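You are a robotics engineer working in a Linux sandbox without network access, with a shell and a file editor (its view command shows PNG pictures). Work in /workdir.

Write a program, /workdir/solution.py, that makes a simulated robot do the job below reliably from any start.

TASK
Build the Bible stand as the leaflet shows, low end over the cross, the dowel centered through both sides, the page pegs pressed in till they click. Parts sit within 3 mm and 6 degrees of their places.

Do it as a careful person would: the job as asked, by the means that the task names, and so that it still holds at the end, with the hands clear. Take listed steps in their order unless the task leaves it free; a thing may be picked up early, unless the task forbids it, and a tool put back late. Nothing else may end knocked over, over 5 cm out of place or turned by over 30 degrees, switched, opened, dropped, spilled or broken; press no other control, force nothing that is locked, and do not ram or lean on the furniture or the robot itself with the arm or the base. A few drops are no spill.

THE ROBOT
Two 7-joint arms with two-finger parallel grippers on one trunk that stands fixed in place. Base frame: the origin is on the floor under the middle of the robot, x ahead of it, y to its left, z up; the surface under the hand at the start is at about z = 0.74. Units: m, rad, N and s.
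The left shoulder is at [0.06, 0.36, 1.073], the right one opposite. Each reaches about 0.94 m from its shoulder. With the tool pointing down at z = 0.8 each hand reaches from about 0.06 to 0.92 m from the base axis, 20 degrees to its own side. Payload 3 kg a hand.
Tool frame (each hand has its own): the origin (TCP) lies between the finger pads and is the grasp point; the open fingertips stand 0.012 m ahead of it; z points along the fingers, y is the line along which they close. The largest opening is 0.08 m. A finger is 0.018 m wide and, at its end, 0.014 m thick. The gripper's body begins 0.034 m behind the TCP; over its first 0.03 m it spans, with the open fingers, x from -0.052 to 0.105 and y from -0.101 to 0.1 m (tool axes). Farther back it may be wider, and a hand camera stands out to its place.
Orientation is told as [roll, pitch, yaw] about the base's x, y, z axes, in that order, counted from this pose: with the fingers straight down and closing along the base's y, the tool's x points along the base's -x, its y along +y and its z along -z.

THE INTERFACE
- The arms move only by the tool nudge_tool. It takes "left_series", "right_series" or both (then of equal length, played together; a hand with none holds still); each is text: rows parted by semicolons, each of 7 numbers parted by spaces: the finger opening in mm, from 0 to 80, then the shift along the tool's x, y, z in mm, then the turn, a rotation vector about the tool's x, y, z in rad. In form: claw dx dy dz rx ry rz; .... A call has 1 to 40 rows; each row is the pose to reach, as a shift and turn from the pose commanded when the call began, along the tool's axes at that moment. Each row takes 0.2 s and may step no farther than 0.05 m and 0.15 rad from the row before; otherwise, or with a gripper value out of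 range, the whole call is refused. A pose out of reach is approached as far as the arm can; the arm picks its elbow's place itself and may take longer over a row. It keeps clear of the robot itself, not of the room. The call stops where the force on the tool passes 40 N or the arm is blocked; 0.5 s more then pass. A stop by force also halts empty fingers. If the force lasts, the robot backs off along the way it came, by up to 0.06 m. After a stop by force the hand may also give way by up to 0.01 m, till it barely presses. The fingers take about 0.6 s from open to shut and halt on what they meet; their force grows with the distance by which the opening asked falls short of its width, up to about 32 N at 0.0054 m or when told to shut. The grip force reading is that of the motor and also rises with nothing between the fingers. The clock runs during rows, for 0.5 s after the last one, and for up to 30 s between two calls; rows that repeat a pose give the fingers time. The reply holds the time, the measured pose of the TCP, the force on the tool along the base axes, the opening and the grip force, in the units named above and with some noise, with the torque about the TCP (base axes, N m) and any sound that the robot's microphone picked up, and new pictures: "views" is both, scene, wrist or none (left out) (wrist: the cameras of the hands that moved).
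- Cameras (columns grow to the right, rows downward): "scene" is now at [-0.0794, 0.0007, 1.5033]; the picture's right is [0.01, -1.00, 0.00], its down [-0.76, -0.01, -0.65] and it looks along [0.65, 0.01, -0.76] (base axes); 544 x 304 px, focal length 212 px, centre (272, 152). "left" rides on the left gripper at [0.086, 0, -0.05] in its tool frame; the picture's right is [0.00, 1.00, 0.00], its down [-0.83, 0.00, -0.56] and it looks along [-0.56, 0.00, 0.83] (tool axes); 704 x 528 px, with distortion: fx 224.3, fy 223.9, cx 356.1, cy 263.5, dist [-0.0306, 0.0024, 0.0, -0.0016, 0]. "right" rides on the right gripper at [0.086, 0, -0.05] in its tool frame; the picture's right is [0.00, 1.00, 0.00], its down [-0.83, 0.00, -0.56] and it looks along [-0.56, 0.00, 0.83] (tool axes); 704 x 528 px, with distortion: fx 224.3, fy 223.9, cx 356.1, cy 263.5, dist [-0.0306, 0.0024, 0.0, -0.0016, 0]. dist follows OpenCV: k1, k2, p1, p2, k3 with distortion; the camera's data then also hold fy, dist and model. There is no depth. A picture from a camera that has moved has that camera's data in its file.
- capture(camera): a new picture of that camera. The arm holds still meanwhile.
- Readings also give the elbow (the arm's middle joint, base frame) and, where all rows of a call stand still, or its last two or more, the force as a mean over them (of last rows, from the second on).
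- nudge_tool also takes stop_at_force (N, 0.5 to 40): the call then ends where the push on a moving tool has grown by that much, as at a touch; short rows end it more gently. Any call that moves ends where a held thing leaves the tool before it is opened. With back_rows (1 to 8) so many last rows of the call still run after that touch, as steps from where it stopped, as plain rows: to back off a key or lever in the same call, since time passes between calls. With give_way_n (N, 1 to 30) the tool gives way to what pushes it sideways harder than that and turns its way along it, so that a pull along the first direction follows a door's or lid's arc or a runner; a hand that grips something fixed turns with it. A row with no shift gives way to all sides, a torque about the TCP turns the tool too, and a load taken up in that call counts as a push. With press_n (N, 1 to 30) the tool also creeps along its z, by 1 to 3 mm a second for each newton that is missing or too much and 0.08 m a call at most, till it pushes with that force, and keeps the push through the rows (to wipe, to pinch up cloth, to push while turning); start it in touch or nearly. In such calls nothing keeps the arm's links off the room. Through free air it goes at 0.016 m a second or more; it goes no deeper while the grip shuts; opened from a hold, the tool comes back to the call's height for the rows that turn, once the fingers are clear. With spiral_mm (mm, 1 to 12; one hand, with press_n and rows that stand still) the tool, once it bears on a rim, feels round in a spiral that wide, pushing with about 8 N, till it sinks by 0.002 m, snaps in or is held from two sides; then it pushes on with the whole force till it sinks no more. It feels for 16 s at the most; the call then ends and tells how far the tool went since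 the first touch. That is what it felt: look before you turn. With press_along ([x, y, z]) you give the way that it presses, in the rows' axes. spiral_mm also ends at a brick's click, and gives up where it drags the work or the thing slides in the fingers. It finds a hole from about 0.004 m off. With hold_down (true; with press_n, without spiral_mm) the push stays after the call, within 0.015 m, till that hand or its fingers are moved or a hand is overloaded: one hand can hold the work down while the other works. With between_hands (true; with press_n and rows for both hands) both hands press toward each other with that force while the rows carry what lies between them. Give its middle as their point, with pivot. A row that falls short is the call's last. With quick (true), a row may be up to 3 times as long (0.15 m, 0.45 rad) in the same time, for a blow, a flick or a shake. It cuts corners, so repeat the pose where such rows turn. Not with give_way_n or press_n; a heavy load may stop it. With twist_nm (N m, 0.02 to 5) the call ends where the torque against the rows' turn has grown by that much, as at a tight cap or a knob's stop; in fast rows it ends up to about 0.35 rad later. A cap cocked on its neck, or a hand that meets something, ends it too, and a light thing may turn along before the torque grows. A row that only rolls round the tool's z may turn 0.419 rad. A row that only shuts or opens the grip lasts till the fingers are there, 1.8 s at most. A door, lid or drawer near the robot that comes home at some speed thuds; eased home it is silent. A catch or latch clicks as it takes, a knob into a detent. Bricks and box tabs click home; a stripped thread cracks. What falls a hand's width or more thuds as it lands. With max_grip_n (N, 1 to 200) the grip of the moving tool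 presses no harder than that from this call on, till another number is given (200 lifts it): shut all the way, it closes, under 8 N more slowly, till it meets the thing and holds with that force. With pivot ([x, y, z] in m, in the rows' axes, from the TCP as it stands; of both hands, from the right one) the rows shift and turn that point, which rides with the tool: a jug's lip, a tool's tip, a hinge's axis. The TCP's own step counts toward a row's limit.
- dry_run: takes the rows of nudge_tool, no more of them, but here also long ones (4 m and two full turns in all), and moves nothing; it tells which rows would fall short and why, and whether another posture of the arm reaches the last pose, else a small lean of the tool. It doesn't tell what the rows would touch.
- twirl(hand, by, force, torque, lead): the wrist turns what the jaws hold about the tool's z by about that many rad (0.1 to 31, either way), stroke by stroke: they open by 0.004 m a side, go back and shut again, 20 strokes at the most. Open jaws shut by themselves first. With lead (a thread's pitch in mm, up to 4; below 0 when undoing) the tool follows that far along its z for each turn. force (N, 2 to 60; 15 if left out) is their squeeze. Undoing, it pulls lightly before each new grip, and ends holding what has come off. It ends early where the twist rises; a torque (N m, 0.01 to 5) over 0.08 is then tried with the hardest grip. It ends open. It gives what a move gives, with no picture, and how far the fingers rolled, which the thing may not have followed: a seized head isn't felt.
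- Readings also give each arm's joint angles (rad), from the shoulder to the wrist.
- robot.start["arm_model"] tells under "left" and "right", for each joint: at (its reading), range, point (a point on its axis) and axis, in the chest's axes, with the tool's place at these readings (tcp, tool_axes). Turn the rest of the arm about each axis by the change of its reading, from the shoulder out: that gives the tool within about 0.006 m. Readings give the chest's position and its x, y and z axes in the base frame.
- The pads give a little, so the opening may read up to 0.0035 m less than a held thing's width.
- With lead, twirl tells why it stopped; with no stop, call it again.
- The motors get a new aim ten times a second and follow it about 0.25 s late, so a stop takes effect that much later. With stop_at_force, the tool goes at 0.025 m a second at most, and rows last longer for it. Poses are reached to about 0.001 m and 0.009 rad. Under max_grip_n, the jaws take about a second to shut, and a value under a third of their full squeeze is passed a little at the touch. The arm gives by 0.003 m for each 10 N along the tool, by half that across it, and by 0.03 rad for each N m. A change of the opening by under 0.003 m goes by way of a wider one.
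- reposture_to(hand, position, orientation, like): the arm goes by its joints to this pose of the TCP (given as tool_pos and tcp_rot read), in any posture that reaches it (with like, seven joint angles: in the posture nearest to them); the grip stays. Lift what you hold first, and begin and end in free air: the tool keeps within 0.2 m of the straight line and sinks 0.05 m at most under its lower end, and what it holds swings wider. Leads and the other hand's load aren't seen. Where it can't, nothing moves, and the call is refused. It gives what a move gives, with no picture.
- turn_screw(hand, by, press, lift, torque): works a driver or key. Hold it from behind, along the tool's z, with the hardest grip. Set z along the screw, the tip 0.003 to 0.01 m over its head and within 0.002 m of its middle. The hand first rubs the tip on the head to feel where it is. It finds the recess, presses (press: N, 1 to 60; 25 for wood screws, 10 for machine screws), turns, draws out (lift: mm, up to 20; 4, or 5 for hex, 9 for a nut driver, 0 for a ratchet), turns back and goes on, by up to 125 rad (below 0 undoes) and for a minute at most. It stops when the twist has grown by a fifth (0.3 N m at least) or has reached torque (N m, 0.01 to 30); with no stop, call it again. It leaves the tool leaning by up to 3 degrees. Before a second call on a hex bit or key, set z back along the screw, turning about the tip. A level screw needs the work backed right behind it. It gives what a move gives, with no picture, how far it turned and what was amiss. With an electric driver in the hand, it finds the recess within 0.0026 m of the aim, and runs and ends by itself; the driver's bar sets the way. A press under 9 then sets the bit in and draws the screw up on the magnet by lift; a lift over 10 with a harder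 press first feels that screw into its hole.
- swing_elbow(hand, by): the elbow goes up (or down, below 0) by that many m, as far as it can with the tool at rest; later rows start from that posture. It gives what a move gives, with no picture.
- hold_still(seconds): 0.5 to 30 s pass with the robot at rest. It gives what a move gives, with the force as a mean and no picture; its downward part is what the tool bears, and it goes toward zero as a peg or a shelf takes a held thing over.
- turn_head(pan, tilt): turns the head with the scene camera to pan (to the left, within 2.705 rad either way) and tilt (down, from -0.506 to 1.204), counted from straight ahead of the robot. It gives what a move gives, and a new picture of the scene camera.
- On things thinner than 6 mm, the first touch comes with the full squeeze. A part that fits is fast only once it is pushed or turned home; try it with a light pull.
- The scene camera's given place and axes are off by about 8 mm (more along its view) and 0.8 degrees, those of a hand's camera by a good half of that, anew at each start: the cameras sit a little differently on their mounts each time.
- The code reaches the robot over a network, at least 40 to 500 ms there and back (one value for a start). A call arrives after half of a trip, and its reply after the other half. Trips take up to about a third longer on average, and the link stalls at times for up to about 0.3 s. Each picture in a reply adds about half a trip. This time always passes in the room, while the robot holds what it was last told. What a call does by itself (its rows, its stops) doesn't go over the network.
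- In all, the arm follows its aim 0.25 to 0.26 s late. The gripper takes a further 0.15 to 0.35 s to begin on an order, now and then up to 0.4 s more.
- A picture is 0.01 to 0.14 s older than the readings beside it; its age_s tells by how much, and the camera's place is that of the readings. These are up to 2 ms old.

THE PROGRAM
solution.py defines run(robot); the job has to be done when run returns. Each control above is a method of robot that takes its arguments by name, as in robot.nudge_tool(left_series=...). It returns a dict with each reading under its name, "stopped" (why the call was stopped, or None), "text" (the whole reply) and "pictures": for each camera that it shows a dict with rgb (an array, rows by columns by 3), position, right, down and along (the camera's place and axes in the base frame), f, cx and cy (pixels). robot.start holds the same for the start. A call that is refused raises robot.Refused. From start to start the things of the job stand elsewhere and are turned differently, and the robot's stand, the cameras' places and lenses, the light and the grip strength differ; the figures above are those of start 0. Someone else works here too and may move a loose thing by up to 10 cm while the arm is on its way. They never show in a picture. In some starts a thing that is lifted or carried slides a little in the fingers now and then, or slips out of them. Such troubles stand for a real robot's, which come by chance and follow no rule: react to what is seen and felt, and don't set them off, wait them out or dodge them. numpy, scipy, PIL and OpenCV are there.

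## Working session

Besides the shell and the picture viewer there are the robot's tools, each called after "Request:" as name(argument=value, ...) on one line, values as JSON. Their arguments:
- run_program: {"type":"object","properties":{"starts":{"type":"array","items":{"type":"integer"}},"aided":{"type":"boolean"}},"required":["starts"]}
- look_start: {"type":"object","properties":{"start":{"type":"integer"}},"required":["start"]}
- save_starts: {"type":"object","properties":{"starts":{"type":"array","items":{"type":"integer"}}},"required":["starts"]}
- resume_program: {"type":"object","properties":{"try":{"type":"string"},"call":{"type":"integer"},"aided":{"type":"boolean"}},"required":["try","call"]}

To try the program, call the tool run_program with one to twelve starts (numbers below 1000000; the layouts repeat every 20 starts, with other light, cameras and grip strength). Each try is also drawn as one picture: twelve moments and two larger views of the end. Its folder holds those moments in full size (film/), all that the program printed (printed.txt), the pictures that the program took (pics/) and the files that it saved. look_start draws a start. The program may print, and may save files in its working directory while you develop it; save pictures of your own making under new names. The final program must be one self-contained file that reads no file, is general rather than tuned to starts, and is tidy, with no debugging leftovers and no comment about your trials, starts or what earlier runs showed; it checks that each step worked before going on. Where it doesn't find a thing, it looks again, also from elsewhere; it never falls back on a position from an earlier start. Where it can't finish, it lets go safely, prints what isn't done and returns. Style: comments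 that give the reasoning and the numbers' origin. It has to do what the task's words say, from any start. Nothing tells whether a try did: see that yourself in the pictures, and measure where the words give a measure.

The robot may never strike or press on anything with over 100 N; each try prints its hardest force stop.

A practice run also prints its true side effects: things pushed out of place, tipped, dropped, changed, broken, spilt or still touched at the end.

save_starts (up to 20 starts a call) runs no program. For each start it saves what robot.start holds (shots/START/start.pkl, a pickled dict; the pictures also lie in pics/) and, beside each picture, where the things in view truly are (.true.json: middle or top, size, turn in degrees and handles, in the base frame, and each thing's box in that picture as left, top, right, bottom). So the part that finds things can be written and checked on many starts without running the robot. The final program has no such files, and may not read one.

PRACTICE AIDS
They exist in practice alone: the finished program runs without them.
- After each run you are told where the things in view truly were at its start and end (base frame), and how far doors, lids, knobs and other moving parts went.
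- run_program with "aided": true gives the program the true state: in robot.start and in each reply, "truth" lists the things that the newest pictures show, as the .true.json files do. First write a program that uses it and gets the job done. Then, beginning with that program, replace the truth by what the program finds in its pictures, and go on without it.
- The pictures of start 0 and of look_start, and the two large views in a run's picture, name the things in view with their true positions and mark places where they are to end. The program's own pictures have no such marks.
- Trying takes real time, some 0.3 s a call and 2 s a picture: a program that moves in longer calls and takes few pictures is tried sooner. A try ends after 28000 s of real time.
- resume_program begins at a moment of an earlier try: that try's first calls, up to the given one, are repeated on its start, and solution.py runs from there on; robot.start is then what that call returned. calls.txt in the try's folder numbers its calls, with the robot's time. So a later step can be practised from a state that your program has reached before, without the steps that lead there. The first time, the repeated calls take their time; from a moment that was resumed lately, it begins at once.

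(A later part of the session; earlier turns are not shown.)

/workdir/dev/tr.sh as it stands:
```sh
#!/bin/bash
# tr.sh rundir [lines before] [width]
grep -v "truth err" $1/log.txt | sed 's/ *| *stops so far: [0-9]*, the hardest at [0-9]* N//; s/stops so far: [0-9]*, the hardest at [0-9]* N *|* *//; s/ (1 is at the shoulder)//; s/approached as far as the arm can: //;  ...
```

```bash
cd /workdir; dev/tr.sh runs/026_start64 12 220
```

```text
  locate #65 side+0 v[23] sup 0.70/0.70 x [-1.2  -0.34 -0.12] [-0.    0.01  0.22] seat [ -62.54 -174.01   -3.49] [-0.   -0.09  0.8 ]
    slide #66 right asked [ -1.58  -0.36 -58.29] went [ -2.3  -2.6 -58.6] stop False F [-0.15 -0.04 -0.03] w 18.1
  locate #67 side+0 v[23, 24] sup 0.66/0.66 x [ 0.87  0.23 -0.35] [-0.01 -0.05 -0.07] seat [ -61.61 -173.84   -3.84] [-0.02 -0.14  0.73]
    settle #68 calls=1 miss [ 0.74 -0.09 -0.75] [4.11 3.45 4.03]
    slide #69 right asked [ 14.74   1.17 -24.92] went [ 13.    1.1 -24.2] stop False F [ 0.26 -0.04 -0.48] w 18.1
    settle #71 calls=2 miss [ 0.06  0.23 -0.48] [4.11 3.45 4.03]
    fingers #72 right 0 w 8.7 F [ 0.13 -0.13  0.27] q [-0.49  0.53  0.77  2.33 -1.96  0.42  1.92]
    slide #73 right asked [ 0.  0. 30.] went [ 0.7  0.8 30.1] stop False F [-0.08  0.17 -0.6 ] w 8.7
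    carried #75 right at 0.90
  locate #78 plinth+1 v[25, 26] sup 0.72/0.73 x [-0.01 -0.76 -0.  ] [-0.    0.   -0.09] at [589.77  78.34 762.  ] [0.   0.   3.22]
  locate #78 side+0 v[25, 26] sup 0.73/0.74/0.74/0.32/0.74/0.74 x [-0.09  0.11 -0.78] [ 0.09 -0.03 -0.07] seat [-1.17  0.2  44.01] [-0.26 -0.03  0.43]
      #79 t=159.6 nud stopped in row 5 (right hand): touch
>>> At the right side: the right hand met something while lining up.
--
  find_all v27-40 19s missing {}
== right side  (call 125, t=238) wall 478 cpu 63
  pick 0.1s total 2 right side tcp [ 577.73 -206.45  819.77] ypr [ 22.87 -31.1    0.08] held at [ 8.   0.  66.4] cost 0.0 open 18 crowd 0.0
  locate #128 side+0 v[41] sup 0.68/0.68 x [-0.64 -0.32 -0.02] [-0.01 -0.02  0.03] seat [ -35.24 -221.68   -8.66] [ 0.05 -0.12 19.94]
    slide #129 right asked [ -1.29  -1.54 -63.16] went [ -0.9  -2.2 -63.5] stop False F [ 0.07 -0.21 -0.19] w 17.9
  locate #130 side+0 v[41, 42] sup 0.64/0.64 x [ 0.73  0.38 -0.09] [-0.01 -0.07 -0.07] seat [ -34.43 -221.36   -8.75] [ 0.02 -0.17 19.87]
    settle #132 calls=2 miss [-0.2   0.14 -0.35] [-3.11  3.09  2.56]
    slide #133 right asked [ 14.5    5.9  -25.32] went [ 15.4   4.9 -25.5] stop False F [-0.09 -0.05 -0.21] w 17.9
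    settle #136 calls=3 miss [-0.5  -0.2  -0.18] [-3.11  3.09  2.56]
    fingers #137 right 0 w 9.1 F [ 0.03 -0.01  0.14] q [ 0.62  0.47 -0.2   2.18  2.21  0.07 -2.13]
    slide #138 right asked [ 0.  0. 30.] went [-0.2  1.5 31. ] stop False F [ 0.01 -0.04 -0.15] w 9.1
      #140 t=287.6 nud stopped in row 6 (right hand): the held thing left the tool
>>> At the right side: the side slipped out of the fingers.
--
    settle #466 calls=2 miss [ 0.11  0.13 -0.3 ] [-1.62 -4.58 -2.09]
      #467 t=897.1 nud stopped in row 6 (left hand): touch
    slide #467 left asked [ -0.   -0.  -15.7] went [ 0.   0.1 -4.5] stop True F [-0.5  0.  -1.1] w 10.9
  locate #469 plinth+7 v[131, 132] sup 0.60/0.60 x [0.1  0.11 0.  ] [-0.    0.    0.07] at [591.11  80.1  762.  ] [-0.   -0.    3.66]
  locate #469 peg+0 v[131, 132] sup 0.55/0.55/0.44/0.32/0.38/0.59 x [0.25 0.13 0.39] [-0.05  0.27  0.01] seat [-0.11  0.71  6.75] [ 0.1  -0.05 -0.1 ]
      #470 t=901.1 nud stopped in row 10 (left hand): touch
    slide #470 left asked [ -0.    -0.   -12.45] went [ 0.1 -0.7 -3.5] stop True F [-0.7  0.6 -0.4] w 10.9
      #471 t=904.3 nud heard: snap
    slide #471 left asked [ -0.    -0.   -10.75] went [ 0.   0.6 -3.4] stop False F [-0.37  1.89 12.87] w 10.9
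    fingers #472 left 21 w 21.1 F [-0.06  0.25  0.2 ] q [ 0.08  0.43  0.46  2.26 -0.7   0.3   0.67]
  locate #475 plinth+7 v[133, 134] sup 0.62/0.62 x [-0.07  0.14  0.  ] [ 0.    0.   -0.02] at [591.04  80.24 762.  ] [ 0.   -0.    3.64]
  locate #475 peg+0 v[133, 134] FAILED ['0.40']
>>> At the right peg: the peg is not where it was.
```

```bash
cd /workdir; for r in runs/02[4-6]_*; do echo -n "${r:5} "; tail -14 $r/log.txt | grep -E "^    peg sup" | sed -E 's/.*truth err ([0-9.-]+) tilt ([0-9-]+) (left|right) peg (\[[^]]*\]).*/\3 \4 t\2/' | tr '\n' ' '; grep -A1 -E "heard: snap" $r/log.txt | grep slide | sed -E 's/.*asked \[[^]]* (-?[0-9.]+) *\] went (\[[^]]*\]) stop (\w+) F (\[[^]]*\]).*/| \1 \2 \3 \4/' | tr '\n' ' '; echo; done
```

```text
024_start14     peg sup 0.75 [ 518.39 -110.74  750.08] [  -0.99    0.37 -103.81] truth err 0.6 tilt 0     peg sup 0.70 [330.59 -50.7  746.  ] [-89.43  -0.13  77.2 ] truth err 0.6 tilt 90 
024_start22 right [0.26 0.26 0.35] t0 left [0.3  0.09 0.26] t0 | -9.84 [-0.1  0.3 -3.8] False [-3.25 -2.74 12.51] | -11.69 [ 0.  -0.1 -3.7] True [-1.1  0.4  0.7] 
024_start26 right [0.25 0.23 0.14] t0 left [-0.23  0.06  0.2 ] t0 | -11.54 [ 0.1 -0.2 -4. ] True [0.  0.1 0.8] | -11.53 [ 0.5 -0.1 -4. ] True [-1.3 -0.9  2. ] 
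024_start30     peg sup 0.72 [ 558.05 -134.88  749.76] [  -0.77    0.35 -163.2 ] truth err 0.1 tilt 0     peg sup 0.68 [ 666.65 -134.44  749.45] [-0.17 -0.03 59.63] truth err 0.8 tilt 0 
024_start39 left [0.02 0.43 0.02] t1 right [-0.1  -0.15 -0.13] t0 | -10.91 [ 0.4  0.4 -3.3] False [-0.43 -0.54 13.76] | -12.03 [-0.4 -0.4 -4.1] True [-0.2  0.9  0.4] 
024_start41 left [ 0.89  0.33 -0.13] t0 right [ 0.1   0.27 -0.23] t0 | -11.25 [ 0.3  0.  -3.9] True [-0.1 -0.7  0.3] | -11.61 [ 0.3  0.8 -3.8] True [-0.7 -0.9  0.1] 
024_start43 right [0.42 1.13 0.46] t0 left [0.26 0.79 0.16] t0 | -11.88 [ 0.1 -0.1 -3.7] True [-1.1 -1.7  0.8] | -12.05 [ 0.1  0.3 -3.6] True [-0.1 -1.1  0.2] 
024_start44     peg sup 0.76 [525.45 -77.07 750.32] [ -0.55  -1.11 158.67] truth err 0.7 tilt 0     peg sup 0.79 [478.19  73.96 750.21] [ -1.03   0.1  -29.88] truth err 0.4 tilt 0 
024_start47     peg sup 0.77 [389.98  46.65 749.78] [ 0.04  1.27 74.66] truth err 0.2 tilt 0     peg sup 0.75 [ 558.17 -236.21  749.51] [ 0.78 -0.   25.39] truth err 0.5 tilt 0 
024_start49 right [-0.05 -0.06  0.42] t0 left [ 0.15 -0.34  0.24] t0 | -12.24 [ 0.2 -0.4 -3.8] True [1.  0.2 1. ] | -12.17 [ 0.1 -0.3 -3.6] True [0.6 0.2 1.2] 
024_start51 right [ 0.08 -0.13 -0.03] t0 left [ 0.26 -0.17  0.37] t0 | -12.09 [ 0.7  0.4 -4.2] True [-0.8 -0.2  0.8] | -10.47 [ 0.2  0.1 -3.5] True [0.7 0.3 0.9] 
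024_start8 right [0.03 0.45 0.36] t0 left [-0.55  0.14  0.15] t0 | -11.32 [ 0.9  0.8 -3.6] True [-0.7 -0.3  0.9] | -12.62 [-0.1 -0.1 -4.1] True [ 0.2 -0.8  0.3] 
025_start14 left [0.12 0.31 0.23] t0 right [-0.05  0.19  0.19] t0 | -11.94 [ 0.1  0.  -3.2] True [0.5 0.4 0.1] | -10.95 [-0.2  0.6 -3.9] True [-0.6 -0.2  0.5] 
025_start26 left [-0.   -0.07  0.25] t0 right [0.06 0.01 0.33] t0 | -13.12 [ 0.   0.2 -4.3] True [-1.5 -0.6  1.4] | -12.42 [-0.1 -0.2 -4.1] True [ 0.5 -0.1 -0.4] 
025_start30 left [-0.01  0.09  0.2 ] t0 right [ 0.08 -0.23 -0.3 ] t0 | -12.02 [ 0.4 -0.1 -4.1] True [-0.6 -0.8  1.9] | -11.57 [ 0.1 -0.7 -3.8] True [-2.36  2.47 14.49] 
025_start47 left [-0.25  0.79  0.27] t1 right [0.04 0.5  0.25] t0 | -11.66 [ 0.2  0.1 -3.5] True [-0.8 -0.8  2. ] | -12.82 [-0.4  0.4 -3.7] True [-0.4  1.   0.8] 
025_start52 right [ 0.08 -0.16  0.05] t0 left [ 0.36 -0.71  0.22] t0 | -11.58 [ 0.2  0.7 -3.9] True [-0.1 -0.6  0.3] | -12.53 [ 0.2 -0.1 -4.3] True [-0.7  1.1  1. ] 
025_start53 left [0.21 0.69 0.48] t0 right [0.09 0.72 0.24] t0 | -13.48 [ 0.7 -0.1 -4. ] True [ 0.  -0.2  1. ] | -12.67 [-0.2 -0.4 -3.9] True [-0.3  0.4  1.1] 
025_start55 left [ 0.26 -0.96  0.31] t1 right [ 0.22 -0.24  0.24] t0 | -12.06 [ 1.2  0.8 -4.2] True [-0.5 -0.3  1.6] | -11.82 [ 0.4 -0.1 -4.1] True [ 0.   0.7 -0.2] 
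025_start56     peg sup 0.75 [ 630.03 -136.34  749.8 ] [ 0.39  0.02 29.07] truth err 0.6 tilt 0     peg sup 0.79 [ 400.28 -169.48  750.04] [-0.06 -0.02  2.21] truth err 0.6 tilt 0 
025_start57 right [ 0.29  0.23 -0.06] t0 left [ 0.43 -0.27  0.47] t0 | -12.8 [ 0.1 -0.8 -3.8] True [-0.1 -0.1  1.4] | -11.87 [ 0.   0.1 -2.8] True [-0.7  0.7 -0.1] 
025_start58 left [-0.17  0.08  0.49] t0 right [-0.31 -0.17  0.56] t0 | -12.5 [ 0.4 -0.2 -4.2] True [-1.2 -0.9  1.7] | -11.46 [ 0.3  0.  -3.6] True [-1.1  0.4  1.2] 
025_start60 left [0.13 0.65 0.07] t0 right [-0.13  0.19 -0.2 ] t0 | -11.88 [ 0.1 -0.1 -3.9] True [-1.6 -0.5  0.4] | -12.23 [ 0.7 -0.3 -3.6] True [-0.6  0.6  1. ] 
025_start65 right [-0.17  0.93  0.5 ] t0 left [-0.35  0.62  0.3 ] t1 | -11.65 [-0.1  0.2 -3.8] True [-0.1 -0.5  0.9] | -12.07 [-0.3  0.9 -3.9] True [-0.4 -0.7  1.7] 
026_start56 left [ 0.52 -0.1   0.09] t0 right [ 0.16 -0.1   0.35] t0 | -11.37 [ 1.2  0.4 -3.2] True [ 0.1 -1.1  0.9] | -11.74 [ 0.2  0.4 -4. ] True [-0.5 -0.4  0.9] 
026_start61 left [0.28 0.75 0.15] t0 right [ 0.2   0.86 -0.28] t0 | -11.98 [-0.1  0.5 -3.8] True [-1.2  0.4  1.2] | -12.57 [ 0.1 -0.3 -3.7] True [ 0.  -0.4  0.6] 
026_start62 left [0.58 0.49 0.51] t1 right [0.37 1.22 0.59] t0 | -12.48 [ 0.4  0.2 -4.1] True [-0.4 -0.4  1. ] | -12.56 [ 0.4  0.6 -4. ] True [-0.5  0.6  0.6] 
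026_start63 right [0.06 0.94 0.07] t1 left [-0.15  1.15 -0.16] t1 | -12.53 [ 0.1  0.  -5.8] True [-0.68 -1.1  13.76] | -11.98 [ 0.9  0.1 -5.4] False [-1.54 -1.83 12.33] 
026_start64 right [-0.22  1.03  0.07] t0 left [0.41 0.99 0.29] t0 | -10.75 [ 0.   0.6 -3.4] False [-0.37  1.89 12.87] | -11.22 [ 0.4  0.9 -3. ] False [-3.08 -3.88 12.9 ] 
026_start66 left [-0.11  0.46  0.48] t0 right [0.2  0.12 0.39] t0 | -12.03 [ 0.   0.1 -4. ] True [-1.4 -0.5  1.1] | -12.97 [-0.8  0.1 -4.3] True [ 1.   0.7 -0.3] 
026_start67 left [-0.03  0.24 -0.5 ] t0 right [-0.11  1.08 -0.09] t0 | -11.87 [-0.7  0.5 -3.7] True [-1.1 -0.6  2. ] | -12.49 [ 0.1  0.1 -3.8] True [ 1.3 -0.2  0.6] 
026_start68 right [-0.11  0.61  0.24] t0 left [-0.1   0.36  0.04] t1 | -12.85 [ 0.8 -0.3 -3.6] True [-0.7 -0.7  0.7] | -12.32 [ 0.4 -0.2 -4.1] True [-5.4  -2.23 14.92] 
026_start69 left [ 0.45 -1.02  0.34] t1 right [ 0.43 -0.72  1.47] t1 | -17.37 [ 1.6 -1.1 -3.4] False [-5.44  6.66 28.88] | -12.78 [ 0.2  0.  -3.6] True [0.  0.1 0.6] 
026_start71 left [0.23 0.13 0.11] t0 right [ 0.21  0.74 -0.15] t0 | -11.07 [ 0.1  0.  -3.3] True [-0.7 -0.6  1.2] | -12.71 [ 0.7 -0.4 -4.1] True [1.2 0.1 1.4] 
026_start72 left [ 0.3  -0.49  0.19] t0 right [ 0.35 -0.45  0.2 ] t1 | -11.13 [ 0.3 -0.3 -3.4] True [ 0.3 -0.6  0.6] | -12.92 [-0.1 -0.4 -4.1] True [-0.9  1.2  0.5] 
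026_start75 left [0.67 0.04 0.24] t0 right [0.75 0.33 0.28] t0 | -11.67 [ 0.5 -0.1 -3.5] True [-0.6  0.4 -0.1] | -12.58 [ 0.3  0.  -3.7] True [-0.6 -0.3  0.2] 
```

```bash
cd /workdir; grep -n -A14 "met something while lining up" runs/026_start64/log.txt | cut -c1-200; sed -n 78,82p runs/026_start64/calls.txt | cut -c1-420; cat src/a_geom.py
```

```text
50:>>> At the right side: the right hand met something while lining up.
51->>> put_down
52-    slide #81 right asked [ 0.  0. 30.] went [ 0.   0.1 28.9] stop False F [-0.17  0.28 -0.39] w 8.2
53-  laying 2.5s [ 577.67 -206.79  819.73] [ 23.21 -31.    -0.17]
54-    carried #89 right at 0.90
55-      #90 t=175.8 nud stopped in row 16 (right hand): touch
56-    slide #90 right asked [ -0.    -0.   -54.57] went [  0.3   1.7 -28. ] stop True F [ 0.9 -0.7 -0.5] w 8.2
57-    fingers #91 right 18 w 18.5 F [ 0.15  0.05 -0.15] q [-0.68  0.59  0.79  2.27 -1.98  0.17  1.46]
58-      #94 t=189.0 rep right | l[ 0.02 -0.68 -0.17  2.62 -0.12  1.2  -0.07] | r[-0.16 -0.66 -0.01  2.61 -0.01  1.19 -0.17]
59-== survey  (call 94, t=189) wall 371 cpu 36
60-      #110 t=214.2 rep left | l[-0.16 -0.67 -0.01  2.62 -0.01  1.19 -0.17] | r[-0.16 -0.66 -0.01  2.61 -0.01  1.19 -0.17]
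61-  review [('plinth', '0.81', True), ('side', '0.68', True)]
62-  find_all v27-40 19s missing {}
63-    plinth sup 0.82 [590.03  78.36 762.  ] [ 0. -0.  3.] truth err 0.7 tilt 0
64-    side sup 0.68 [586.6  143.2  762.19] [-0.07 -0.12  3.19] truth err 0.6 tilt 0 left side [-0.03 -0.07  0.19] [-0.07 -0.12  0.19]
78 156.8 s capture
79 159.6 s nudge_tool
80 163.2 s nudge_tool
81 165.5 s nudge_tool
82 166.0 s dry_run
import heapq
from functools import cache, cached_property
from itertools import product

import cv2
import numpy as np
from numpy.linalg import inv
from scipy.optimize import least_squares
from scipy.spatial.transform import Rotation

MM = 1e-3
DEG = np.pi / 180
TABLE = 0.74
X, Y, Z = np.eye(3)


class Trouble(Exception):
    """A step did not work out."""


# --------------------------------------------------------------------------
# Poses are 4 x 4 matrices.
# --------------------------------------------------------------------------

def pose(position=(0, 0, 0), axes=None):
    T = np.eye(4)
    T[:3, 3] = position
    if axes is not None:
        T[:3, :3] = axes
    return T


def shift(x=0.0, y=0.0, z=0.0):
    return pose((x, y, z))


def turn(axis, angle):
    return pose(axes=cv2.Rodrigues(np.asarray(axis, float) * angle)[0])


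def twist(six):
    """The pose given by a shift and a rotation vector."""
    return pose(six[:3], cv2.Rodrigues(np.asarray(six[3:], float))[0])


def untwist(T):
    return np.r_[T[:3, 3], Rotation.from_matrix(T[:3, :3]).as_rotvec()]


def apply(T, points):
    return np.asarray(points, float) @ T[:3, :3].T + T[:3, 3]


def unit(v):
    return v / (np.linalg.norm(v, axis=-1, keepdims=True) + 1e-12)


def heading(v):
    return np.arctan2(v[1], v[0])


def wrap(angle):
    return (angle + np.pi) % (2 * np.pi) - np.pi


def apart(A, B):
    """Distance and angle between two poses."""
    d = untwist(inv(A) @ B)
    return np.linalg.norm(d[:3]), np.linalg.norm(d[3:])


def frame_of(position, z, x):
    """The pose with this z axis whose x axis comes nearest to `x`."""
    z = unit(z)
    y = unit(np.cross(z, x))
    return pose(position, np.c_[np.cross(y, z), y, z])


# --------------------------------------------------------------------------
# Shapes: edges to look for, and convex blocks that hide things and may be hit.
# A block is six planes (outward normal, offset).
# --------------------------------------------------------------------------

def block(x0, x1, y0, y1, z0, z1, rise=0.0):
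    """A box in mm; its top is z1 at x0 and climbs by `rise` per unit of x."""
    k = np.hypot(1, rise)
    planes = np.array([[-1, 0, 0, x0], [1, 0, 0, -x1], [0, -1, 0, y0], [0, 1, 0, -y1], [0, 0, -1, z0],
                       [-rise / k, 0, 1 / k, (rise * x0 - z1) / k]], float)
    return planes * [1, 1, 1, MM]


def placed(blocks, T):
    return np.asarray(blocks) @ inv(T)


def distances(points, blocks):
    """Lower bound of the distance of each point from the blocks; below zero inside one."""
    planes = blocks.reshape(-1, 4).astype(np.float32)
    heights = planes[:, :3] @ points.T.astype(np.float32) + planes[:, 3:]
    return heights.reshape(len(blocks), 6, len(points)).max(1).min(0, initial=1.0)


def clearance(points, blocks):
    return distances(points, blocks).min(initial=1.0)


def free_share(eye, points, blocks, slack=0.4 * MM):
    """How much of the way from the eye to each point is clear of the blocks (grazing by `slack` is free)."""
    start = (blocks[..., :3] @ eye + blocks[..., 3] + slack)[..., None]
    rate = blocks[..., :3] @ (points - eye).T
    cut = -start / np.where(np.abs(rate) < 1e-12, 1e-12, rate)
    enter = np.where(rate < 0, cut, 0).max(1)
    leave = np.where(rate >= 0, cut, 1).min(1)
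    return np.where(enter < leave, enter, 1).min(0, initial=1)


def hidden(eye, points, blocks, slack=0.4 * MM):
    return free_share(eye, points, blocks, slack) < 1


class Shape:
    """Edge samples of a part in its own frame. Sizes are given in mm."""

    def __init__(self, name, blocks, rounding=0.0):
        self.name, self.blocks, self.rounding = name, np.array(blocks), rounding * MM
        self.samples = np.zeros((0, 4, 3))      # point, tangent, the normals of its two faces
        self.rings = np.zeros((0, 3))           # turned parts: height, radius, slope of the outline
        self.symmetries = [np.eye(4)]           # the turns that leave it as it is

    def line(self, a, b, n1, n2, step):
        a, b = np.array(a, float), np.array(b, float)
        length = np.linalg.norm(b - a)
        if length < 4:
            return
        # 1.5 mm from the corners, where edges run together in the picture.
        share = np.linspace(1.5, length - 1.5, max(3, round(length / step))) / length
        rows = [[(a + (b - a) * s) * MM, (b - a) / length, n1, n2] for s in share]
        self.samples = np.concatenate([self.samples, rows])

    def loop(self, corners, normal, step=3.0):
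        """A mark or an opening on one face."""
        for i, a in enumerate(corners):
            self.line(a, corners[(i + 1) % len(corners)], normal, normal, step)

    def circle(self, centre, radius, normal, rim=False, count=20):
        """The mouth of a hole, or with `rim` the end of a cylinder."""
        u = unit(np.cross(normal, [0.3, 0.5, 0.8]))
        v = np.cross(normal, u)
        for a in np.arange(count) * 2 * np.pi / count:
            out = u * np.cos(a) + v * np.sin(a)
            row = [(centre + radius * out) * MM, np.cross(normal, out), normal, out if rim else normal]
            self.samples = np.concatenate([self.samples, [row]])

    def board(self, outline, thickness, step=3.0):
        """A board cut to an anticlockwise (x, z) outline, with y across it."""
        P = np.array([[x, 0, z] for x, z in outline], float)
        normals = [np.cross(Y, unit(b - a)) for a, b in zip(P, np.roll(P, -1, 0))]
        h = Y * thickness / 2
        for i, (a, b) in enumerate(zip(P, np.roll(P, -1, 0))):
            self.line(a + h, b + h, normals[i], Y, step)
            self.line(b - h, a - h, normals[i], -Y, step)
            self.line(a - h, a + h, normals[i], normals[i - 1], min(step, thickness / 6))

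    @cached_property
    def points(self):
        """Points on the edges and round the rings."""
        around = np.arange(8) * np.pi / 4
        rings = [(r * np.cos(a), r * np.sin(a), z) for z, r, _ in self.rings for a in around]
        return np.r_[self.samples[:, 0], np.reshape(rings, (-1, 3))]

    @cached_property
    def middle(self):
        return (self.points.min(0) + self.points.max(0)) / 2

    @cached_property
    def radius(self):
        return np.linalg.norm(self.points - self.middle, axis=1).max()

    @cached_property
    def probes(self):
        """Points spread evenly inside the shape, 3 to 8 mm outside it, and along its edges."""
        low, high = self.points.min(0) - 8 * MM, self.points.max(0) + 8 * MM
        points = low + (high - low) * (np.arange(4000)[:, None] * [0.8191725, 0.6710436, 0.5497005] % 1)
        gap = distances(points, self.blocks)
        return points[gap < -0.3 * MM][:90], points[gap > 3 * MM][:60], self.points[::1 + len(self.points) // 90]

    @cached_property
    def levers(self):
        """About how far its ends lie from each of its axes."""
        variance = self.probes[0].var(0)
        return 1.7 * np.sqrt(variance.sum() - variance)

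    @property
    def turned(self):
        return len(self.rings) > 0

    def edges(self, eye):
        """Points and tangents of the edges that face an eye (in the part's frame)."""
        point, tangent, n1, n2 = self.samples.transpose(1, 0, 2)
        look = unit(eye - point)
        facing = np.array([(look * n1).sum(1), (look * n2).sum(1)])
        # A rounded edge shows in its middle if both faces are seen, else where the line of sight touches it.
        middle, square = unit(n1 + n2), (n1 * n2).sum(1, keepdims=True)
        touch = unit(np.cross(tangent, look))
        touch *= np.sign((touch * middle).sum(1, keepdims=True))
        out = np.where(facing.min(0)[:, None] > 0.05, middle, touch)
        convex = (np.cross(n1, n2) * tangent).sum(1, keepdims=True) > 0.1
        point = point + convex * self.rounding * (out - (n1 + n2) / (1 + square))
        # A turned part is smooth, so its rims show only where they are its outline.
        keep = (facing.max(0) > 0.12) & ~(self.turned & (facing.min(0) > 0.14))
        point, tangent = point[keep], tangent[keep]
        if not self.turned:
            keep = ~hidden(eye, point, self.blocks)
            return point[keep], tangent[keep]
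        # The outline of a turned part is where the line of sight touches each ring.
        z, r, slope = self.rings.T
        cos = (r + slope * (eye[2] - z)) / max(np.hypot(eye[0], eye[1]), 1e-6)
        seen = np.abs(cos) < 0.95
        for side in (-1, 1):
            a = heading(eye) + side * np.arccos(cos[seen])
            out = np.c_[np.cos(a), np.sin(a), 0 * a]
            point = np.r_[point, out * r[seen, None] + Z * z[seen, None]]
            tangent = np.r_[tangent, unit(out * slope[seen, None] + Z)]
        keep = ~hidden(eye, point, self.blocks, slack=1.5 * MM)
        return point[keep], tangent[keep]


class Part:
    """A shape in a pose; `seat` is set once it is mounted."""

    def __init__(self, shape, place):
        self.shape, self.pose, self.seat = shape, place, None

    def blocks(self):
        return placed(self.shape.blocks, self.pose)

    def points(self):
        return apply(self.pose, self.shape.points)

    def middle(self):
        return apply(self.pose, self.shape.middle)

    def propped(self):
        """Whether a flat board lies on something else than the table."""
        return self.middle()[2] > TABLE + self.shape.points[:, 1].max() + 2.5 * MM

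    def gap(self, other, enough=1.0):
        """How near the two come to each other; below zero if they overlap. Beyond `enough`, a lower bound will do."""
        T = inv(self.pose) @ other.pose
        rough = clearance(apply(T, [other.shape.middle]), self.shape.blocks) - other.shape.radius
        if rough > enough:
            return rough
        return min(clearance(apply(T, other.shape.points), self.shape.blocks),
                   clearance(apply(inv(T), self.shape.points), other.shape.blocks))

    def twins(self):
        """The poses that mean the same. Of a turned part, the first has its x axis pointing down."""
        T = frame_of(self.pose[:3, 3], self.pose[:3, 2], 0.02 * X - Z) if self.shape.turned else self.pose
        return [T @ S for S in self.shape.symmetries]

    def twin(self, near):
        """The one of them that is turned most like another pose."""
        T = max(self.twins(), key=lambda T: (T * near)[:3, :3].sum())
        return frame_of(T[:3, 3], T[:3, 2], near[:3, 0]) if self.shape.turned else T
```

```bash
cd /workdir; cat src/c_vision.py src/g_plan.py
```

```text
# --------------------------------------------------------------------------
# Seeing: the known shapes are fitted to the edges in the pictures.
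# --------------------------------------------------------------------------

class View:
    """A picture, the pose of its camera, and what of the hands is in its way."""

    def __init__(self, picture, nominal, mount, blockers):
        self.nominal, self.eye, self.blockers = nominal, nominal @ mount, blockers
        self.focal = np.array([picture["f"], picture.get("fy", picture["f"])])
        self.centre = np.array([picture["cx"], picture["cy"]]) - 0.5     # given from the corner of a pixel
        self.dist = np.array(picture.get("dist", np.zeros(5)), float)
        self.rgb = np.ascontiguousarray(picture["rgb"], np.uint8)
        self.image = cv2.GaussianBlur(self.rgb.astype(np.float32), (0, 0), 0.6)

    def pixels(self, points):
        """Pixels of points in the camera's frame, by OpenCV's lens model."""
        depth = np.maximum(points[..., 2], 1e-3)
        x, y = np.clip(points[..., 0] / depth, -2.2, 2.2), np.clip(points[..., 1] / depth, -2.2, 2.2)
        k1, k2, p1, p2, k3 = self.dist
        r2 = x * x + y * y
        g = 1 + r2 * (k1 + r2 * (k2 + r2 * k3))
        return np.stack([x * g + 2 * p1 * x * y + p2 * (r2 + 2 * x * x),
                         y * g + p1 * (r2 + 2 * y * y) + 2 * p2 * x * y], -1) * self.focal + self.centre

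    def project(self, points):
        return self.pixels(apply(inv(self.eye), points))

    def rays(self, uv):
        """Directions in the camera's frame."""
        flat = (np.asarray(uv, float).reshape(-1, 1, 2) - self.centre) / self.focal
        flat = cv2.undistortPointsIter(flat, np.eye(3), self.dist, None, None, (cv2.TERM_CRITERIA_COUNT, 10, 0))[:, 0]
        return unit(np.c_[flat, np.ones(len(flat))])

    def depths(self, blocks, step):
        """How far each pixel sees before one of the blocks, 2 m at most; worked out in squares of `step` pixels."""
        rows, columns = self.rgb.shape[:2]
        uv = np.stack(np.meshgrid(np.arange(step / 2, columns, step), np.arange(step / 2, rows, step)), -1)
        rays = self.rays(uv)
        shares = free_share(self.eye[:3, 3], apply(self.eye, 2 * rays / rays[:, 2:]), blocks)
        return cv2.resize(2 * shares.reshape(uv.shape[:2]).astype(np.float32), (columns, rows), interpolation=cv2.INTER_NEAREST)

    def free(self):
        """The pixels that no hand covers, with 8 pixels to spare."""
        return cv2.erode(self.depths(self.blockers, 8), np.ones((17, 17))) == 2

    def inside(self, uv, margin=5):
        rows, columns = self.image.shape[:2]
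        return ((uv > margin) & (uv < [columns - margin, rows - margin])).all(-1)

    def edge_strength(self, uv, normal, reach):
        """Colour change per pixel along each normal, in half pixels from -reach to reach, and the brightness."""
        steps = np.arange(-2 * reach - 1, 2 * reach + 2) * 0.5
        along = normal[:, ::-1] * [1, -1]
        colour = 0
        for t in (-1.2, 0, 1.2):
            at = ((uv + t * along)[:, None] + steps[:, None] * normal[:, None]).astype(np.float32)
            colour += cv2.remap(self.image, at, None, cv2.INTER_CUBIC, borderMode=cv2.BORDER_REPLICATE) / 3
        return np.linalg.norm(colour[:, 2:] - colour[:, :-2], axis=2), colour[:, 1:-1].mean(2)


class Sight:
    """One shape in one view. `place(x)` is its pose, and `eye(x)` the camera's, for the unknowns x."""

    def __init__(self, view, shape, place, blockers=(), eye=None):
        self.view, self.shape, self.place = view, shape, place
        self.eye = eye or (lambda x: view.eye)
        self.blockers = np.concatenate([view.blockers, np.reshape(blockers, (-1, 6, 4))])

    def measure(self, x, reach):
        """For the visible edge samples: how they move with x, and the edges found within `reach` pixels."""
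        T, eye = self.place(x), self.eye(x)
        point, tangent = self.shape.edges(apply(inv(T), eye[:3, 3]))
        to_camera = inv(eye) @ T
        seen = apply(to_camera, point)
        uv = self.view.pixels(seen)
        along = self.view.pixels(apply(to_camera, point + MM * tangent)) - uv
        # Nearer than 4 cm, the 0.3 mm that a shape may be off come to 2 pixels.
        keep = self.view.inside(uv) & (np.linalg.norm(along, axis=1) > 0.2) & (np.linalg.norm(seen, axis=1) > 0.04)
        keep[keep] = ~hidden(eye[:3, 3], apply(T, point[keep]), self.blockers, slack=-0.7 * MM)
        uv, point = uv[keep], point[keep]
        normal = unit(along[keep])[:, ::-1] * [1, -1]
        if not keep.any():
            return np.zeros((0, len(x))), np.zeros((0, 4 * reach + 1)), np.zeros((0, 4 * reach + 1))
        moved = [self.view.pixels(apply(inv(self.eye(x + d)) @ self.place(x + d), point)) for d in 1e-5 * np.eye(len(x))]
        rates = ((np.array(moved) - uv) * normal).sum(2).T / 1e-5
        return (rates, *self.view.edge_strength(uv, normal, reach))


def find_peaks(strength, brightness):
    """Place (pixels from the middle) and quality (0 to 1) of each peak of the edge strength."""
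    left, mid, right = strength[:, :-2], strength[:, 1:-1], strength[:, 2:]
    fine = 0.5 * (left - right) / np.minimum(left - 2 * mid + right, -1e-6)
    place = (np.arange(mid.shape[1]) - mid.shape[1] // 2 + np.clip(fine, -0.5, 0.5)) * 0.5
    # Grain and wood figure give about 1.5 levels a pixel, more where it is bright.
    floor = 2.5 + 0.03 * brightness[:, 1:-1]
    return place, np.where((mid > left) & (mid >= right), mid ** 2 / (mid ** 2 + floor ** 2), 0)


class Fit:
    """Finds the unknowns x that lay the sights' edges on the pictures' edges.

    `spread` is the standard deviation of x known beforehand. A random search over
    that range picks the right edges, then least squares gives a fraction of a pixel.
    `support` is the share of the visible edge length that was found.
    """

    def __init__(self, sights, spread, search=True):
        self.sights, self.spread = sights, np.array(spread, float)
        self.x = np.zeros(len(self.spread))
        self.support, self.count = 0.0, 0
        if not self.measure(2):
            return
        if search:
            self.search()
        for width in (1.5, 0.8, 0.6):
            if self.measure(4):
                self.refine(width)

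    def measure(self, reach):
        self.rates, strength, brightness = map(np.concatenate, zip(*(s.measure(self.x, reach) for s in self.sights)))
        self.count = len(self.rates)
        if self.count >= 8:
            self.place, self.quality = find_peaks(strength, brightness)
        return self.count >= 8

    def search(self):
        reach = int(np.clip(2.5 * np.percentile(np.linalg.norm(self.rates * self.spread, axis=1), 97) + 2, 4, 40))
        self.measure(reach)
        random = np.random.default_rng(0)
        loose = inv(self.rates.T @ self.rates / self.count + np.diag(0.05 / self.spread ** 2))
        # Some 350 samples will do, if the few that tell a thing no other tells (a rail's ends) are among them.
        worth = 3 + ((self.rates @ loose) * self.rates).sum(1)
        some = random.random(self.count) < 350 * worth / worth.sum()
        rates, quality = self.rates[some], np.pad(self.quality[some], ((0, 0), (6, 6)))
        row, middle = np.arange(len(rates)), quality.shape[1] // 2
        # Later rounds try near the best guesses, in steps shaped by what moves the edges.
        step = np.linalg.cholesky(inv(rates.T @ rates / len(rates) + np.diag(4 / self.spread ** 2)))
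        guesses = random.normal(size=(4000, len(self.x))) * self.spread
        for width in (max(reach / 8, 1.5), max(reach / 14, 1.1), 1.0, 0.7):
            blur = np.exp(-0.5 * (np.arange(-15, 16) * 0.5 / width) ** 2)
            table = np.minimum(cv2.filter2D(quality, -1, blur[None], borderType=cv2.BORDER_CONSTANT), 1)
            index = np.clip(np.rint(2 * guesses @ rates.T).astype(int) + middle, 0, 2 * middle)
            score = table[row, index].mean(1) - 0.004 * ((guesses / self.spread) ** 2).sum(1)
            best = guesses[np.argsort(-score)[:60]]
            near = np.repeat(best, 40, 0)
            guesses = np.r_[best, near + 0.8 * width * random.normal(size=near.shape) @ step.T]
        self.x = self.x + best[0]

    def refine(self, width):
        row, step = np.arange(self.count), np.zeros(len(self.x))
        for _ in range(6):
            miss = self.place - (self.rates @ step)[:, None]
            weight = self.quality * np.exp(-0.5 * (miss / width) ** 2)
            pick = weight.argmax(1)
            miss, weight = miss[row, pick], weight[row, pick]
            # Neighbouring samples err together, so each counts as if good to 1 pixel only.
            normal = (self.rates.T * weight) @ self.rates + np.diag(1 / self.spread ** 2)
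            pull = self.rates.T @ (weight * miss) - (self.x + step) / self.spread ** 2
            step = step + np.linalg.solve(normal, pull)
        self.x = self.x + step
        self.support = weight.mean()


def calibrate(views):
    """How a hand's camera sits on its mount, from points matched between its pictures.

    The two rays to one point must meet. The views are turned far against each other,
    which tells all six numbers of the mount to about 0.2 mm and 0.5 mrad.
    """
    sift = cv2.SIFT_create(contrastThreshold=0.015, enable_precise_upscale=True)
    features = []
    for view in views:
        points, marks = sift.detectAndCompute(cv2.cvtColor(view.rgb, cv2.COLOR_RGB2GRAY), view.free().astype(np.uint8))
        features.append((view.rays(cv2.KeyPoint_convert(points)), marks) if len(points) > 1 else None)
    pairs = [(i, j, features[i][0][a.queryIdx], features[j][0][a.trainIdx])
             for i in range(len(views)) for j in range(i) if features[i] and features[j]
             for a, b in cv2.BFMatcher().knnMatch(features[i][1], features[j][1], k=2) if a.distance < 0.75 * b.distance]
    if len(pairs) < 50:
        raise Trouble("the pictures have too little in common to check the camera")
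    first, second, ray1, ray2 = map(np.array, zip(*pairs))
    nominal = np.array([view.nominal for view in views])

    def misses(x, keep):
        eyes = nominal @ twist(x)
        a, b = eyes[first[keep]], eyes[second[keep]]
        u, v = np.einsum("nij,nj->ni", a[:, :3, :3], ray1[keep]), np.einsum("nij,nj->ni", b[:, :3, :3], ray2[keep])
        across_u, across_v = np.cross(a[:, :3, 3] - b[:, :3, 3], u), np.cross(a[:, :3, 3] - b[:, :3, 3], v)
        return views[0].focal[0] * (u * across_v).sum(1) / np.sqrt((across_u ** 2 + across_v ** 2).sum(1))

    x = np.zeros(6)
    for pixels in (10, 3, 1.2):
        keep = np.abs(misses(x, slice(None))) < pixels
        x = least_squares(misses, x, loss="cauchy", f_scale=pixels / 3, x_scale=0.01, args=(keep,)).x
    return twist(x)


# --------------------------------------------------------------------------
# Choosing how to hold a part. Costs are counted like mm of missing room.
# --------------------------------------------------------------------------

BACK = 0.03             # the fingers come in along the tool's z from this far
HALF_WAY = -46.0        # with the dowel's middle here, the hand at its tail is 3 mm from the side


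class Grasp:
    """`held` is the tool's pose in the part's frame; `width` and `gap` are the mm between the pads and how much wider they open.

    `lean` tips the hand against the part; the closing fingers then tip the part too.
    """

    def __init__(self, cost, held, width, gap, lean=np.eye(4)):
        self.cost, self.held, self.tool = cost, held, lean @ held
        self.width, self.opening = width, width + gap


def both_ways(*angles):
    return [0] + [sign * angle for angle in angles for sign in (-1, 1)]


def tipped(point, axis, degrees):
    return shift(*point) @ turn(axis, degrees * DEG) @ shift(*-point)


def by_edge(x, z, pitch, flip=0):
    """Across the thickness of a board."""
    return hand_pose((x * MM, 0, z * MM), pitch=pitch * DEG) @ turn(Z, flip * np.pi)


def by_tips(depth, yaw, pitch):
    """From above, with the fingertips' lower corners at the origin and `depth` mm under it. Angles are in degrees."""
    lowest = depth * MM - 4 * MM * abs(np.sin(pitch * DEG))
    return hand_pose(-lowest * Z, yaw * DEG, pitch * DEG) @ shift((FINGER - 4 * MM) * np.sign(pitch), 0, -FINGERTIP)


def by_width(x, z, width, thickness, rolls):
    """Across a board that lies flat or nearly so: to 1 mm short of its underside, but each pad covers 5 mm at least."""
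    for face, yaw, pitch, roll in product((-90, 90), (0, 180), both_ways(15, 30), rolls):
        sin, cos = abs(np.sin(roll * DEG)), np.cos(roll * DEG)
        depth = max(thickness / 2 - 1, (width * sin - thickness * cos) / 2 + 5)
        held = shift(x * MM, 0, z * MM) @ turn(X, (face + roll) * DEG) @ by_tips(depth, yaw, pitch)
        for gap in (16, 8):
            yield abs(pitch) / 4 + abs(roll) / 2, held, width * cos + thickness * sin, gap


def side_grasps():
    # On a tooth of the sloped edge: best square to the slope and over the centre of weight, at x = 8.
    for x, depth, pitch, gap in product((8, 39, -38), (19, 9), (-31, -15, 0, -45), (9, 6)):
        yield Grasp(abs(x - 8) / 12 + (19 - depth) / 4 + abs(pitch + 31) / 8, by_edge(x, slope_top(x) - depth, pitch), 9, gap)
    # A side that leans on something may have any edge on top, and the closing fingers may have to tip it.
    edges = ([(x, slope_top(x), -31) for x in (-70, -38, 1, 39, 69)] + [(75, z, 90) for z in (12, 45, 80, 112)] +
             [(-75, 18, -90), (-62, 0, 180), (-30, -TAB, 180), (30, -TAB, 180), (62, 0, 180)])
    for (x, z, pitch), extra, flip, depth, lean in product(edges, both_ways(20, 40), (0, 1), (6, -3), both_ways(12, 24)):
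        held = by_edge(x, z, pitch + extra, flip) @ shift(z=depth * MM)
        yield Grasp(9 + abs(extra) / 10 + (6 - depth) / 3 + abs(lean) / 2, held, 9, 9 + abs(lean) / 2, tipped(held[:3, 3], held[:3, 0], lean))
    # Only the low end fits between the fingers: one pad on the shoulder, one on the tip of the first tooth.
    for cost, *rest in by_width(-65, 21, 42, 9, both_ways(15)):
        yield Grasp(8 + cost, *rest)


def bar_grasps(bar):
    # 8 mm off the middle the hand's rear box and its camera both pass the sides.
    for x, depth, pitch, roll, gap in product((-8, -30, 30, -85, 85), (4, 1, -2), both_ways(15, 30), both_ways(5, 10, 15), (22, 16, 10, 6)):
        cost = abs(x + 8) / 15 + (4 - depth) / 2 + abs(pitch) / 6 + abs(roll) / 3 + abs(gap - 10) / 8
        yield Grasp(cost, by_edge(x, -depth, pitch), bar.thickness, gap, tipped(-bar.height * MM * Z, X, roll))
    # Upside down or flat, it is held off its middle, which is left for the other hand, and clear of the notches.
    for x in (-45, 45, -85, 85, -20, 20):
        for pitch in both_ways(25):
            yield Grasp(12 + abs(pitch) / 6, by_edge(x, 4 - bar.height, 180 + pitch), bar.thickness, 10)
        for cost, *rest in by_width(x, -bar.height / 2, bar.height, bar.thickness, both_ways(15, 30, 45)) if x < 0 else []:
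            yield Grasp(4 + abs(x) / 30 + cost, *rest)


def dowel_grasps():
    # The fingertips stay 0.7 mm short of its underside, which keeps them off its rest and off the table.
    # Leaning back by 6 degrees, the hand's camera sees the far tip past the hand's body.
    for reach, tilt, gap in product((80, 45, 0, -45, -80), (-6, -16, -26, 4, 14, 24), (12, 7)):
        tips = shift(4.3 * MM - FINGER * abs(np.sin(tilt * DEG))) @ hand_pose(-reach * MM * Z, pitch=(tilt - 90) * DEG)
        yield Grasp((80 - reach) / 20 + abs(tilt + 6) / 2, tips @ shift(z=-FINGERTIP), 10, gap)


def peg_grasps():
    for tilt, height, gap in product(both_ways(15, 30), (16, 20), (16, 8)):
        yield Grasp(abs(tilt) / 4 + (height - 16) / 2, hand_pose(height * MM * Z, pitch=tilt * DEG) @ shift(z=-GROOVE), 11.5, gap)
    # A lying peg is held in the pads' corners: the hand then leans as far one way at the table as the other way at the ledge.
    for (tilt, height), gap in product(((-45, 14), (-36, 13), (-54, 16), (-90, 21)), (16, 8)):
        held = hand_pose((5 * MM, 0, height * MM), pitch=tilt * DEG) @ shift(FINGER, 0, -FINGERTIP)
        yield Grasp(12 + abs(tilt + 45) / 6, held, 11.5, gap)
    # Where that has no room, any hold will do to lay it elsewhere: across, aslant (it then comes straight) or by its ends.
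    for yaw, slant, pitch in product((0, 90, 180, 270), both_ways(22), both_ways(15, 30)):
        height, width = (7.5, 35) if yaw % 180 else (12, 11.5)
        held = shift(z=height * MM) @ turn(Y, -90 * DEG) @ by_tips(5, yaw, pitch)
        yield Grasp(12 + abs(slant) / 4 + width / 6, held, width, 12 + abs(slant) / 3, tipped(height * MM * Z, X, slant))


GRASPS = {SIDE: [*side_grasps()], RAIL: [*bar_grasps(RAIL)], LEDGE: [*bar_grasps(LEDGE)], DOWEL: [*dowel_grasps()], PEG: [*peg_grasps()]}
# The plain ones serve to take a part from the other hand. A peg is too small for two hands.
IN_THE_AIR = {shape: [grasp for grasp in grasps if grasp.cost < 8 and np.allclose(grasp.tool, grasp.held) and
                      grasp.opening > grasp.width + 8 and shape is not PEG] for shape, grasps in GRASPS.items()}


def cheapest(options, costs):
    """The least total of what costs(*option) yields, and that option. The sums grow only while they may still win."""
    options = list(options)
    heap = [(0.0, i, costs(*option)) for i, option in enumerate(options)]
    while heap:
        total, i, rest = heapq.heappop(heap)
        more = next(rest, None)
        if more is None:
            return total, options[i]
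        if more < np.inf:
            heapq.heappush(heap, (total + more, i, rest))
    return np.inf, None


def way_in(tool):
    """Over a grasp, before it, and at it."""
    return [shift(z=0.06) @ tool @ shift(z=-BACK), tool @ shift(z=-BACK), tool]


# Ways to turn two hands that hold one part. Pointing back toward the robot bends their wrists.
MEETINGS = [turn(Z, yaw * DEG) @ turn(Y, pitch * DEG) @ turn(X, roll * DEG) @ frame_of((0, 0, 0), Y, -Z)
            for yaw, pitch, roll in product(both_ways(25, 50), (20, 40), both_ways(20))]


class Plan:
    """Ways to bring a part to one seat. With `ask`, the robot is asked whether its arms reach the poses."""

    def __init__(self, world, arms, seat):
        self.world, self.arms, self.seat, self.known = world, arms, seat, {}

    def reaches(self, arm, first, *more):
        return 0 if arm.reaches(*self.world.route(arm, first), *more) else np.inf

    def landing(self, arm, part, held, width, ask=False):
        """The cost of setting a part in when it is held like this, and the symmetry to turn it by."""
        world, place, dowel = self.world, self.world.place_of(self.seat), self.seat.shape is DOWEL

        def costs(symmetry):
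            if dowel:
                way = [place @ shift(z=y * MM) @ held for y in (HALF_WAY, -90, -130, -170)]
            else:
                way = [shift(z=height) @ place @ symmetry @ held for height in (0, 0.025)]
            yield arm.strain(way[0]) + (np.inf if dowel and arm.sign > 0 else 0)
            for tool in way + [way[0] @ shift(z=-BACK)]:
                yield world.crowding(hand(tool, width + 10), 3, [part])
            yield ask and self.reaches(arm, *way[::-1])

        return cheapest(zip(part.shape.symmetries[:1 if dowel else None]), costs)

    def remembered(self, method, arm, part, grasp):
        key = method, arm, part, grasp.held.tobytes()
            self.known[key] = method(arm, part, grasp.held, grasp.width)[0]

    def meeting(self, giver, part, held, tool, ask):
        """Where the part is to be for a change of hands: before the stand, each wrist on its own side and well bent."""
        taker, tools = giver.other, np.array([held, tool])
        wrists = apply(held, -WRIST * Z) - apply(tool, -WRIST * Z)
        # Its z runs from the right wrist to the left one and its x down.
        pair = frame_of(tools[:, :3, 3].mean(0), giver.sign * wrists, tools[:, :3, 2].sum(0) + 0.01 * held[:3, 1])
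        x, y, _ = self.world.plinth.pose[:3, 3]

        def costs(T):
            yield giver.strain(T @ held, 100) + taker.strain(T @ tool, 100) + 20 * (apply(T, pair[:3, 3])[2] - TABLE)
            for arm, there in ((taker, T @ tool @ shift(z=-0.09)), (taker, T @ tool), (giver, T @ held)):
                yield squeeze(20 * (arm.wrist_room(there) - 0.4), 8) / 4
            if ask:
                for body in (Part(part.shape, T), hand(T @ held, 60), hand(T @ tool, 30), hand(T @ tool @ shift(z=-0.09), 30)):
                    yield self.world.crowding(body, 30, [part])
                yield self.reaches(giver, T @ held)

        return cheapest(zip(shift(max(x - 0.11, 0.42), y / 2, TABLE + height) @ axes @ inv(pair)
                            for height in (0.19, 0.24, 0.29)[:3 if ask else 1] for axes in MEETINGS), costs)

    def handover(self, giver, part, held, width, ask=False):
        """The cost of having the other hand take the part and set it in; its grasp, and the symmetry that goes with it."""
        def costs(grasp, symmetry):
            yield grasp.cost
            yield self.remembered(self.landing, giver.other, part, grasp)
            for back in (0, 0.02, 0.05):
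                tool = symmetry @ grasp.held @ shift(z=-back)
                room = min(hand(held, width + 10).gap(hand(tool, grasp.opening)),
                           hand(held @ shift(z=-back), width + 10).gap(hand(symmetry @ grasp.held, grasp.opening))) / MM
                yield np.inf if room < 5 or part.gap(hand(part.pose @ tool, grasp.opening)) < 1.5 * MM else max(0, 15 - room) / 3
            yield self.meeting(giver, part, held, symmetry @ grasp.held, ask)[0]

        return cheapest(product(IN_THE_AIR[part.shape], part.shape.symmetries), costs)

    def pick(self, parts, ask=True):
        """The cost of the best way to begin: a part, an arm, a grasp, and which of the part's twin poses that refers to."""
        world = self.world
        away = {part: np.linalg.norm((part.middle() - world.plinth.middle())[:2]) for part in parts}

        def costs(part, arm, grasp, place):
            # The nearer a part lies to the stand, the more it is in the way, and the harder to get at later.
            yield grasp.cost + 400 * (away[part] - min(away.values())) + arm.strain(place @ grasp.tool)
            way = way_in(place @ grasp.tool)
            # A part that is still there was not got by the grasps that were tried on it.
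            yield 10 * sum(np.less(apart(way[-1], tool), (15 * MM, 12 * DEG)).all() for tool in world.tried)
            yield 2.5 * squeeze(part.gap(hand(way[-1], grasp.opening)) / MM, 4)
            for tool, weight in zip(way[::-1], (2.5, 0.5, 0.5)):
                yield weight * world.crowding(hand(tool, grasp.opening), 4, [part])
            landing = self.remembered(self.landing, arm, part, grasp)
            yield min(landing, 25)
            if landing > 25:
                # A change of hands, or failing that, a change of place on the table.
                more = min(self.remembered(self.handover, arm, part, grasp), landing - 25)
                yield more if more < np.inf else 40
            # The robot counts a pose as reached from 5 mm off.
            yield ask and self.reaches(arm, *way, way[-1] @ shift(z=6 * MM))

        return cheapest([(part, arm, grasp, place) for part in parts for place in part.twins()
                         for arm in self.arms for grasp in GRASPS[part.shape]], costs)

    def prospect(self, part, motion):
        """The cost of taking a part if it had been moved like this."""
        place, part.pose = part.pose, motion @ part.pose
        cost = self.pick([part], ask=False)[0]
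        part.pose = place
        return cost

    def laying(self, arm):
        """The tool's pose to lay its part down in: for each way of turning it the roomiest spot, then the best to take it from."""
        world, part = self.world, arm.part
        foot = shift(*part.middle()[:2], part.points()[:, 2].min() + 1 * MM)

        def costs(motion):
            tool = shift(z=5 * MM) @ motion @ arm.tool
            yield arm.strain(tool, 100) + 20 * apart(tool, arm.tool)[0]
            yield world.crowding(Part(part.shape, tool @ arm.grip), 50, [part])
            yield world.crowding(hand(tool, arm.width + 10), 20, [part])
            yield self.reaches(arm, shift(z=0.045) @ tool, tool)

        best = [cheapest(zip(shift(*spot) @ turn(Z, yaw * DEG) @ inv(foot) for spot in world.spots), costs) for yaw in range(-180, 180, 40)]
        best = [(cost + min(self.prospect(part, option[0]), 100), option[0] @ arm.tool) for cost, option in best if option]
        return min(best, key=lambda each: each[0], default=(0, arm.tool))[1]

    def drawing(self, part):
        """The cost of drawing a lying part to a roomier spot and taking it there; the arm, its pose on the part, and the way."""
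        world, inside, along = self.world, part.shape.probes[0], part.pose[:3, 2]
        half = part.shape.points[:, 1].max()
        if part.shape.turned:
            # Drawn any way but lengthwise, it would roll. Leaning fingers reach it even at the foot of a wall.
            up, steps = unit(Z - along[2] * along), (0 * Z, Z, -Z)
            ways = [along * [far, far, 0] for far in both_ways(0.03, 0.06, 0.09, 0.12, 0.15)[1:]]
            holds = [hand_pose(0 * Z, heading(along) + yaw * DEG, pitch * DEG) @ shift(z=-FINGERTIP - half)
                     for yaw, pitch in product((-90, 90), both_ways(15, 25, 35, 45))]
        else:
            up, steps = part.pose[:3, 1] * np.sign(part.pose[2, 1]), (0 * X, X, -X, Z, -Z)
            ways = [way for way in (world.spots - part.middle()) * [1, 1, 0] if 0.015 < np.linalg.norm(way) < 0.125]
            holds = [shift(*half * up) @ by_tips(0, yaw, pitch) for yaw, pitch in product(both_ways(45, 90, 135), both_ways(20))]
        if up[2] < np.cos(40 * DEG):
            return np.inf, None

        @cache
        def passage(i):
            # Raised by 12 mm, it is clear of what it lies on.
            return sum(5 * world.crowding(Part(part.shape, shift(*share * ways[i] + 12 * MM * Z) @ part.pose), 10, [part]) for share in (0.3, 0.65, 1))

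        @cache
        def prospect(i):
            return self.prospect(part, shift(*ways[i]))

        def costs(arm, tool, i, off):
            # A holder under it may come along, and has to stay within 5 cm of its place.
            yield 100 * np.linalg.norm(ways[i]) + 4000 * part.propped() * max(0, np.linalg.norm(world.drawn + ways[i]) - 0.04)
            # Drawn by a point off its centre of weight, it swings round; pressed at its lower end, it spares what it lies on.
            yield arm.strain(tool) + 200 * np.linalg.norm(off[:2]) + 1500 * (off[2] - offs[:, 2].min())
            yield passage(i)
            yield prospect(i)
            for step in (0.06 * Z, 0 * Z, ways[i] / 2, ways[i]):
                yield world.crowding(hand(shift(*step + 2 * MM * Z) @ tool, 0), 8, [part])
            yield self.reaches(arm, tool, shift(*ways[i] - 0.02 * Z) @ tool)

        centre, offs = apply(part.pose, inside.mean(0)), steps * inside.std(0) @ part.pose[:3, :3].T
        cost, option = cheapest([(arm, shift(*centre + off) @ hold, i, off) for arm in self.arms for off in offs
                                 for hold in holds for i in range(len(ways))], costs)
        return cost, option and (*option[:2], ways[option[2]])
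```

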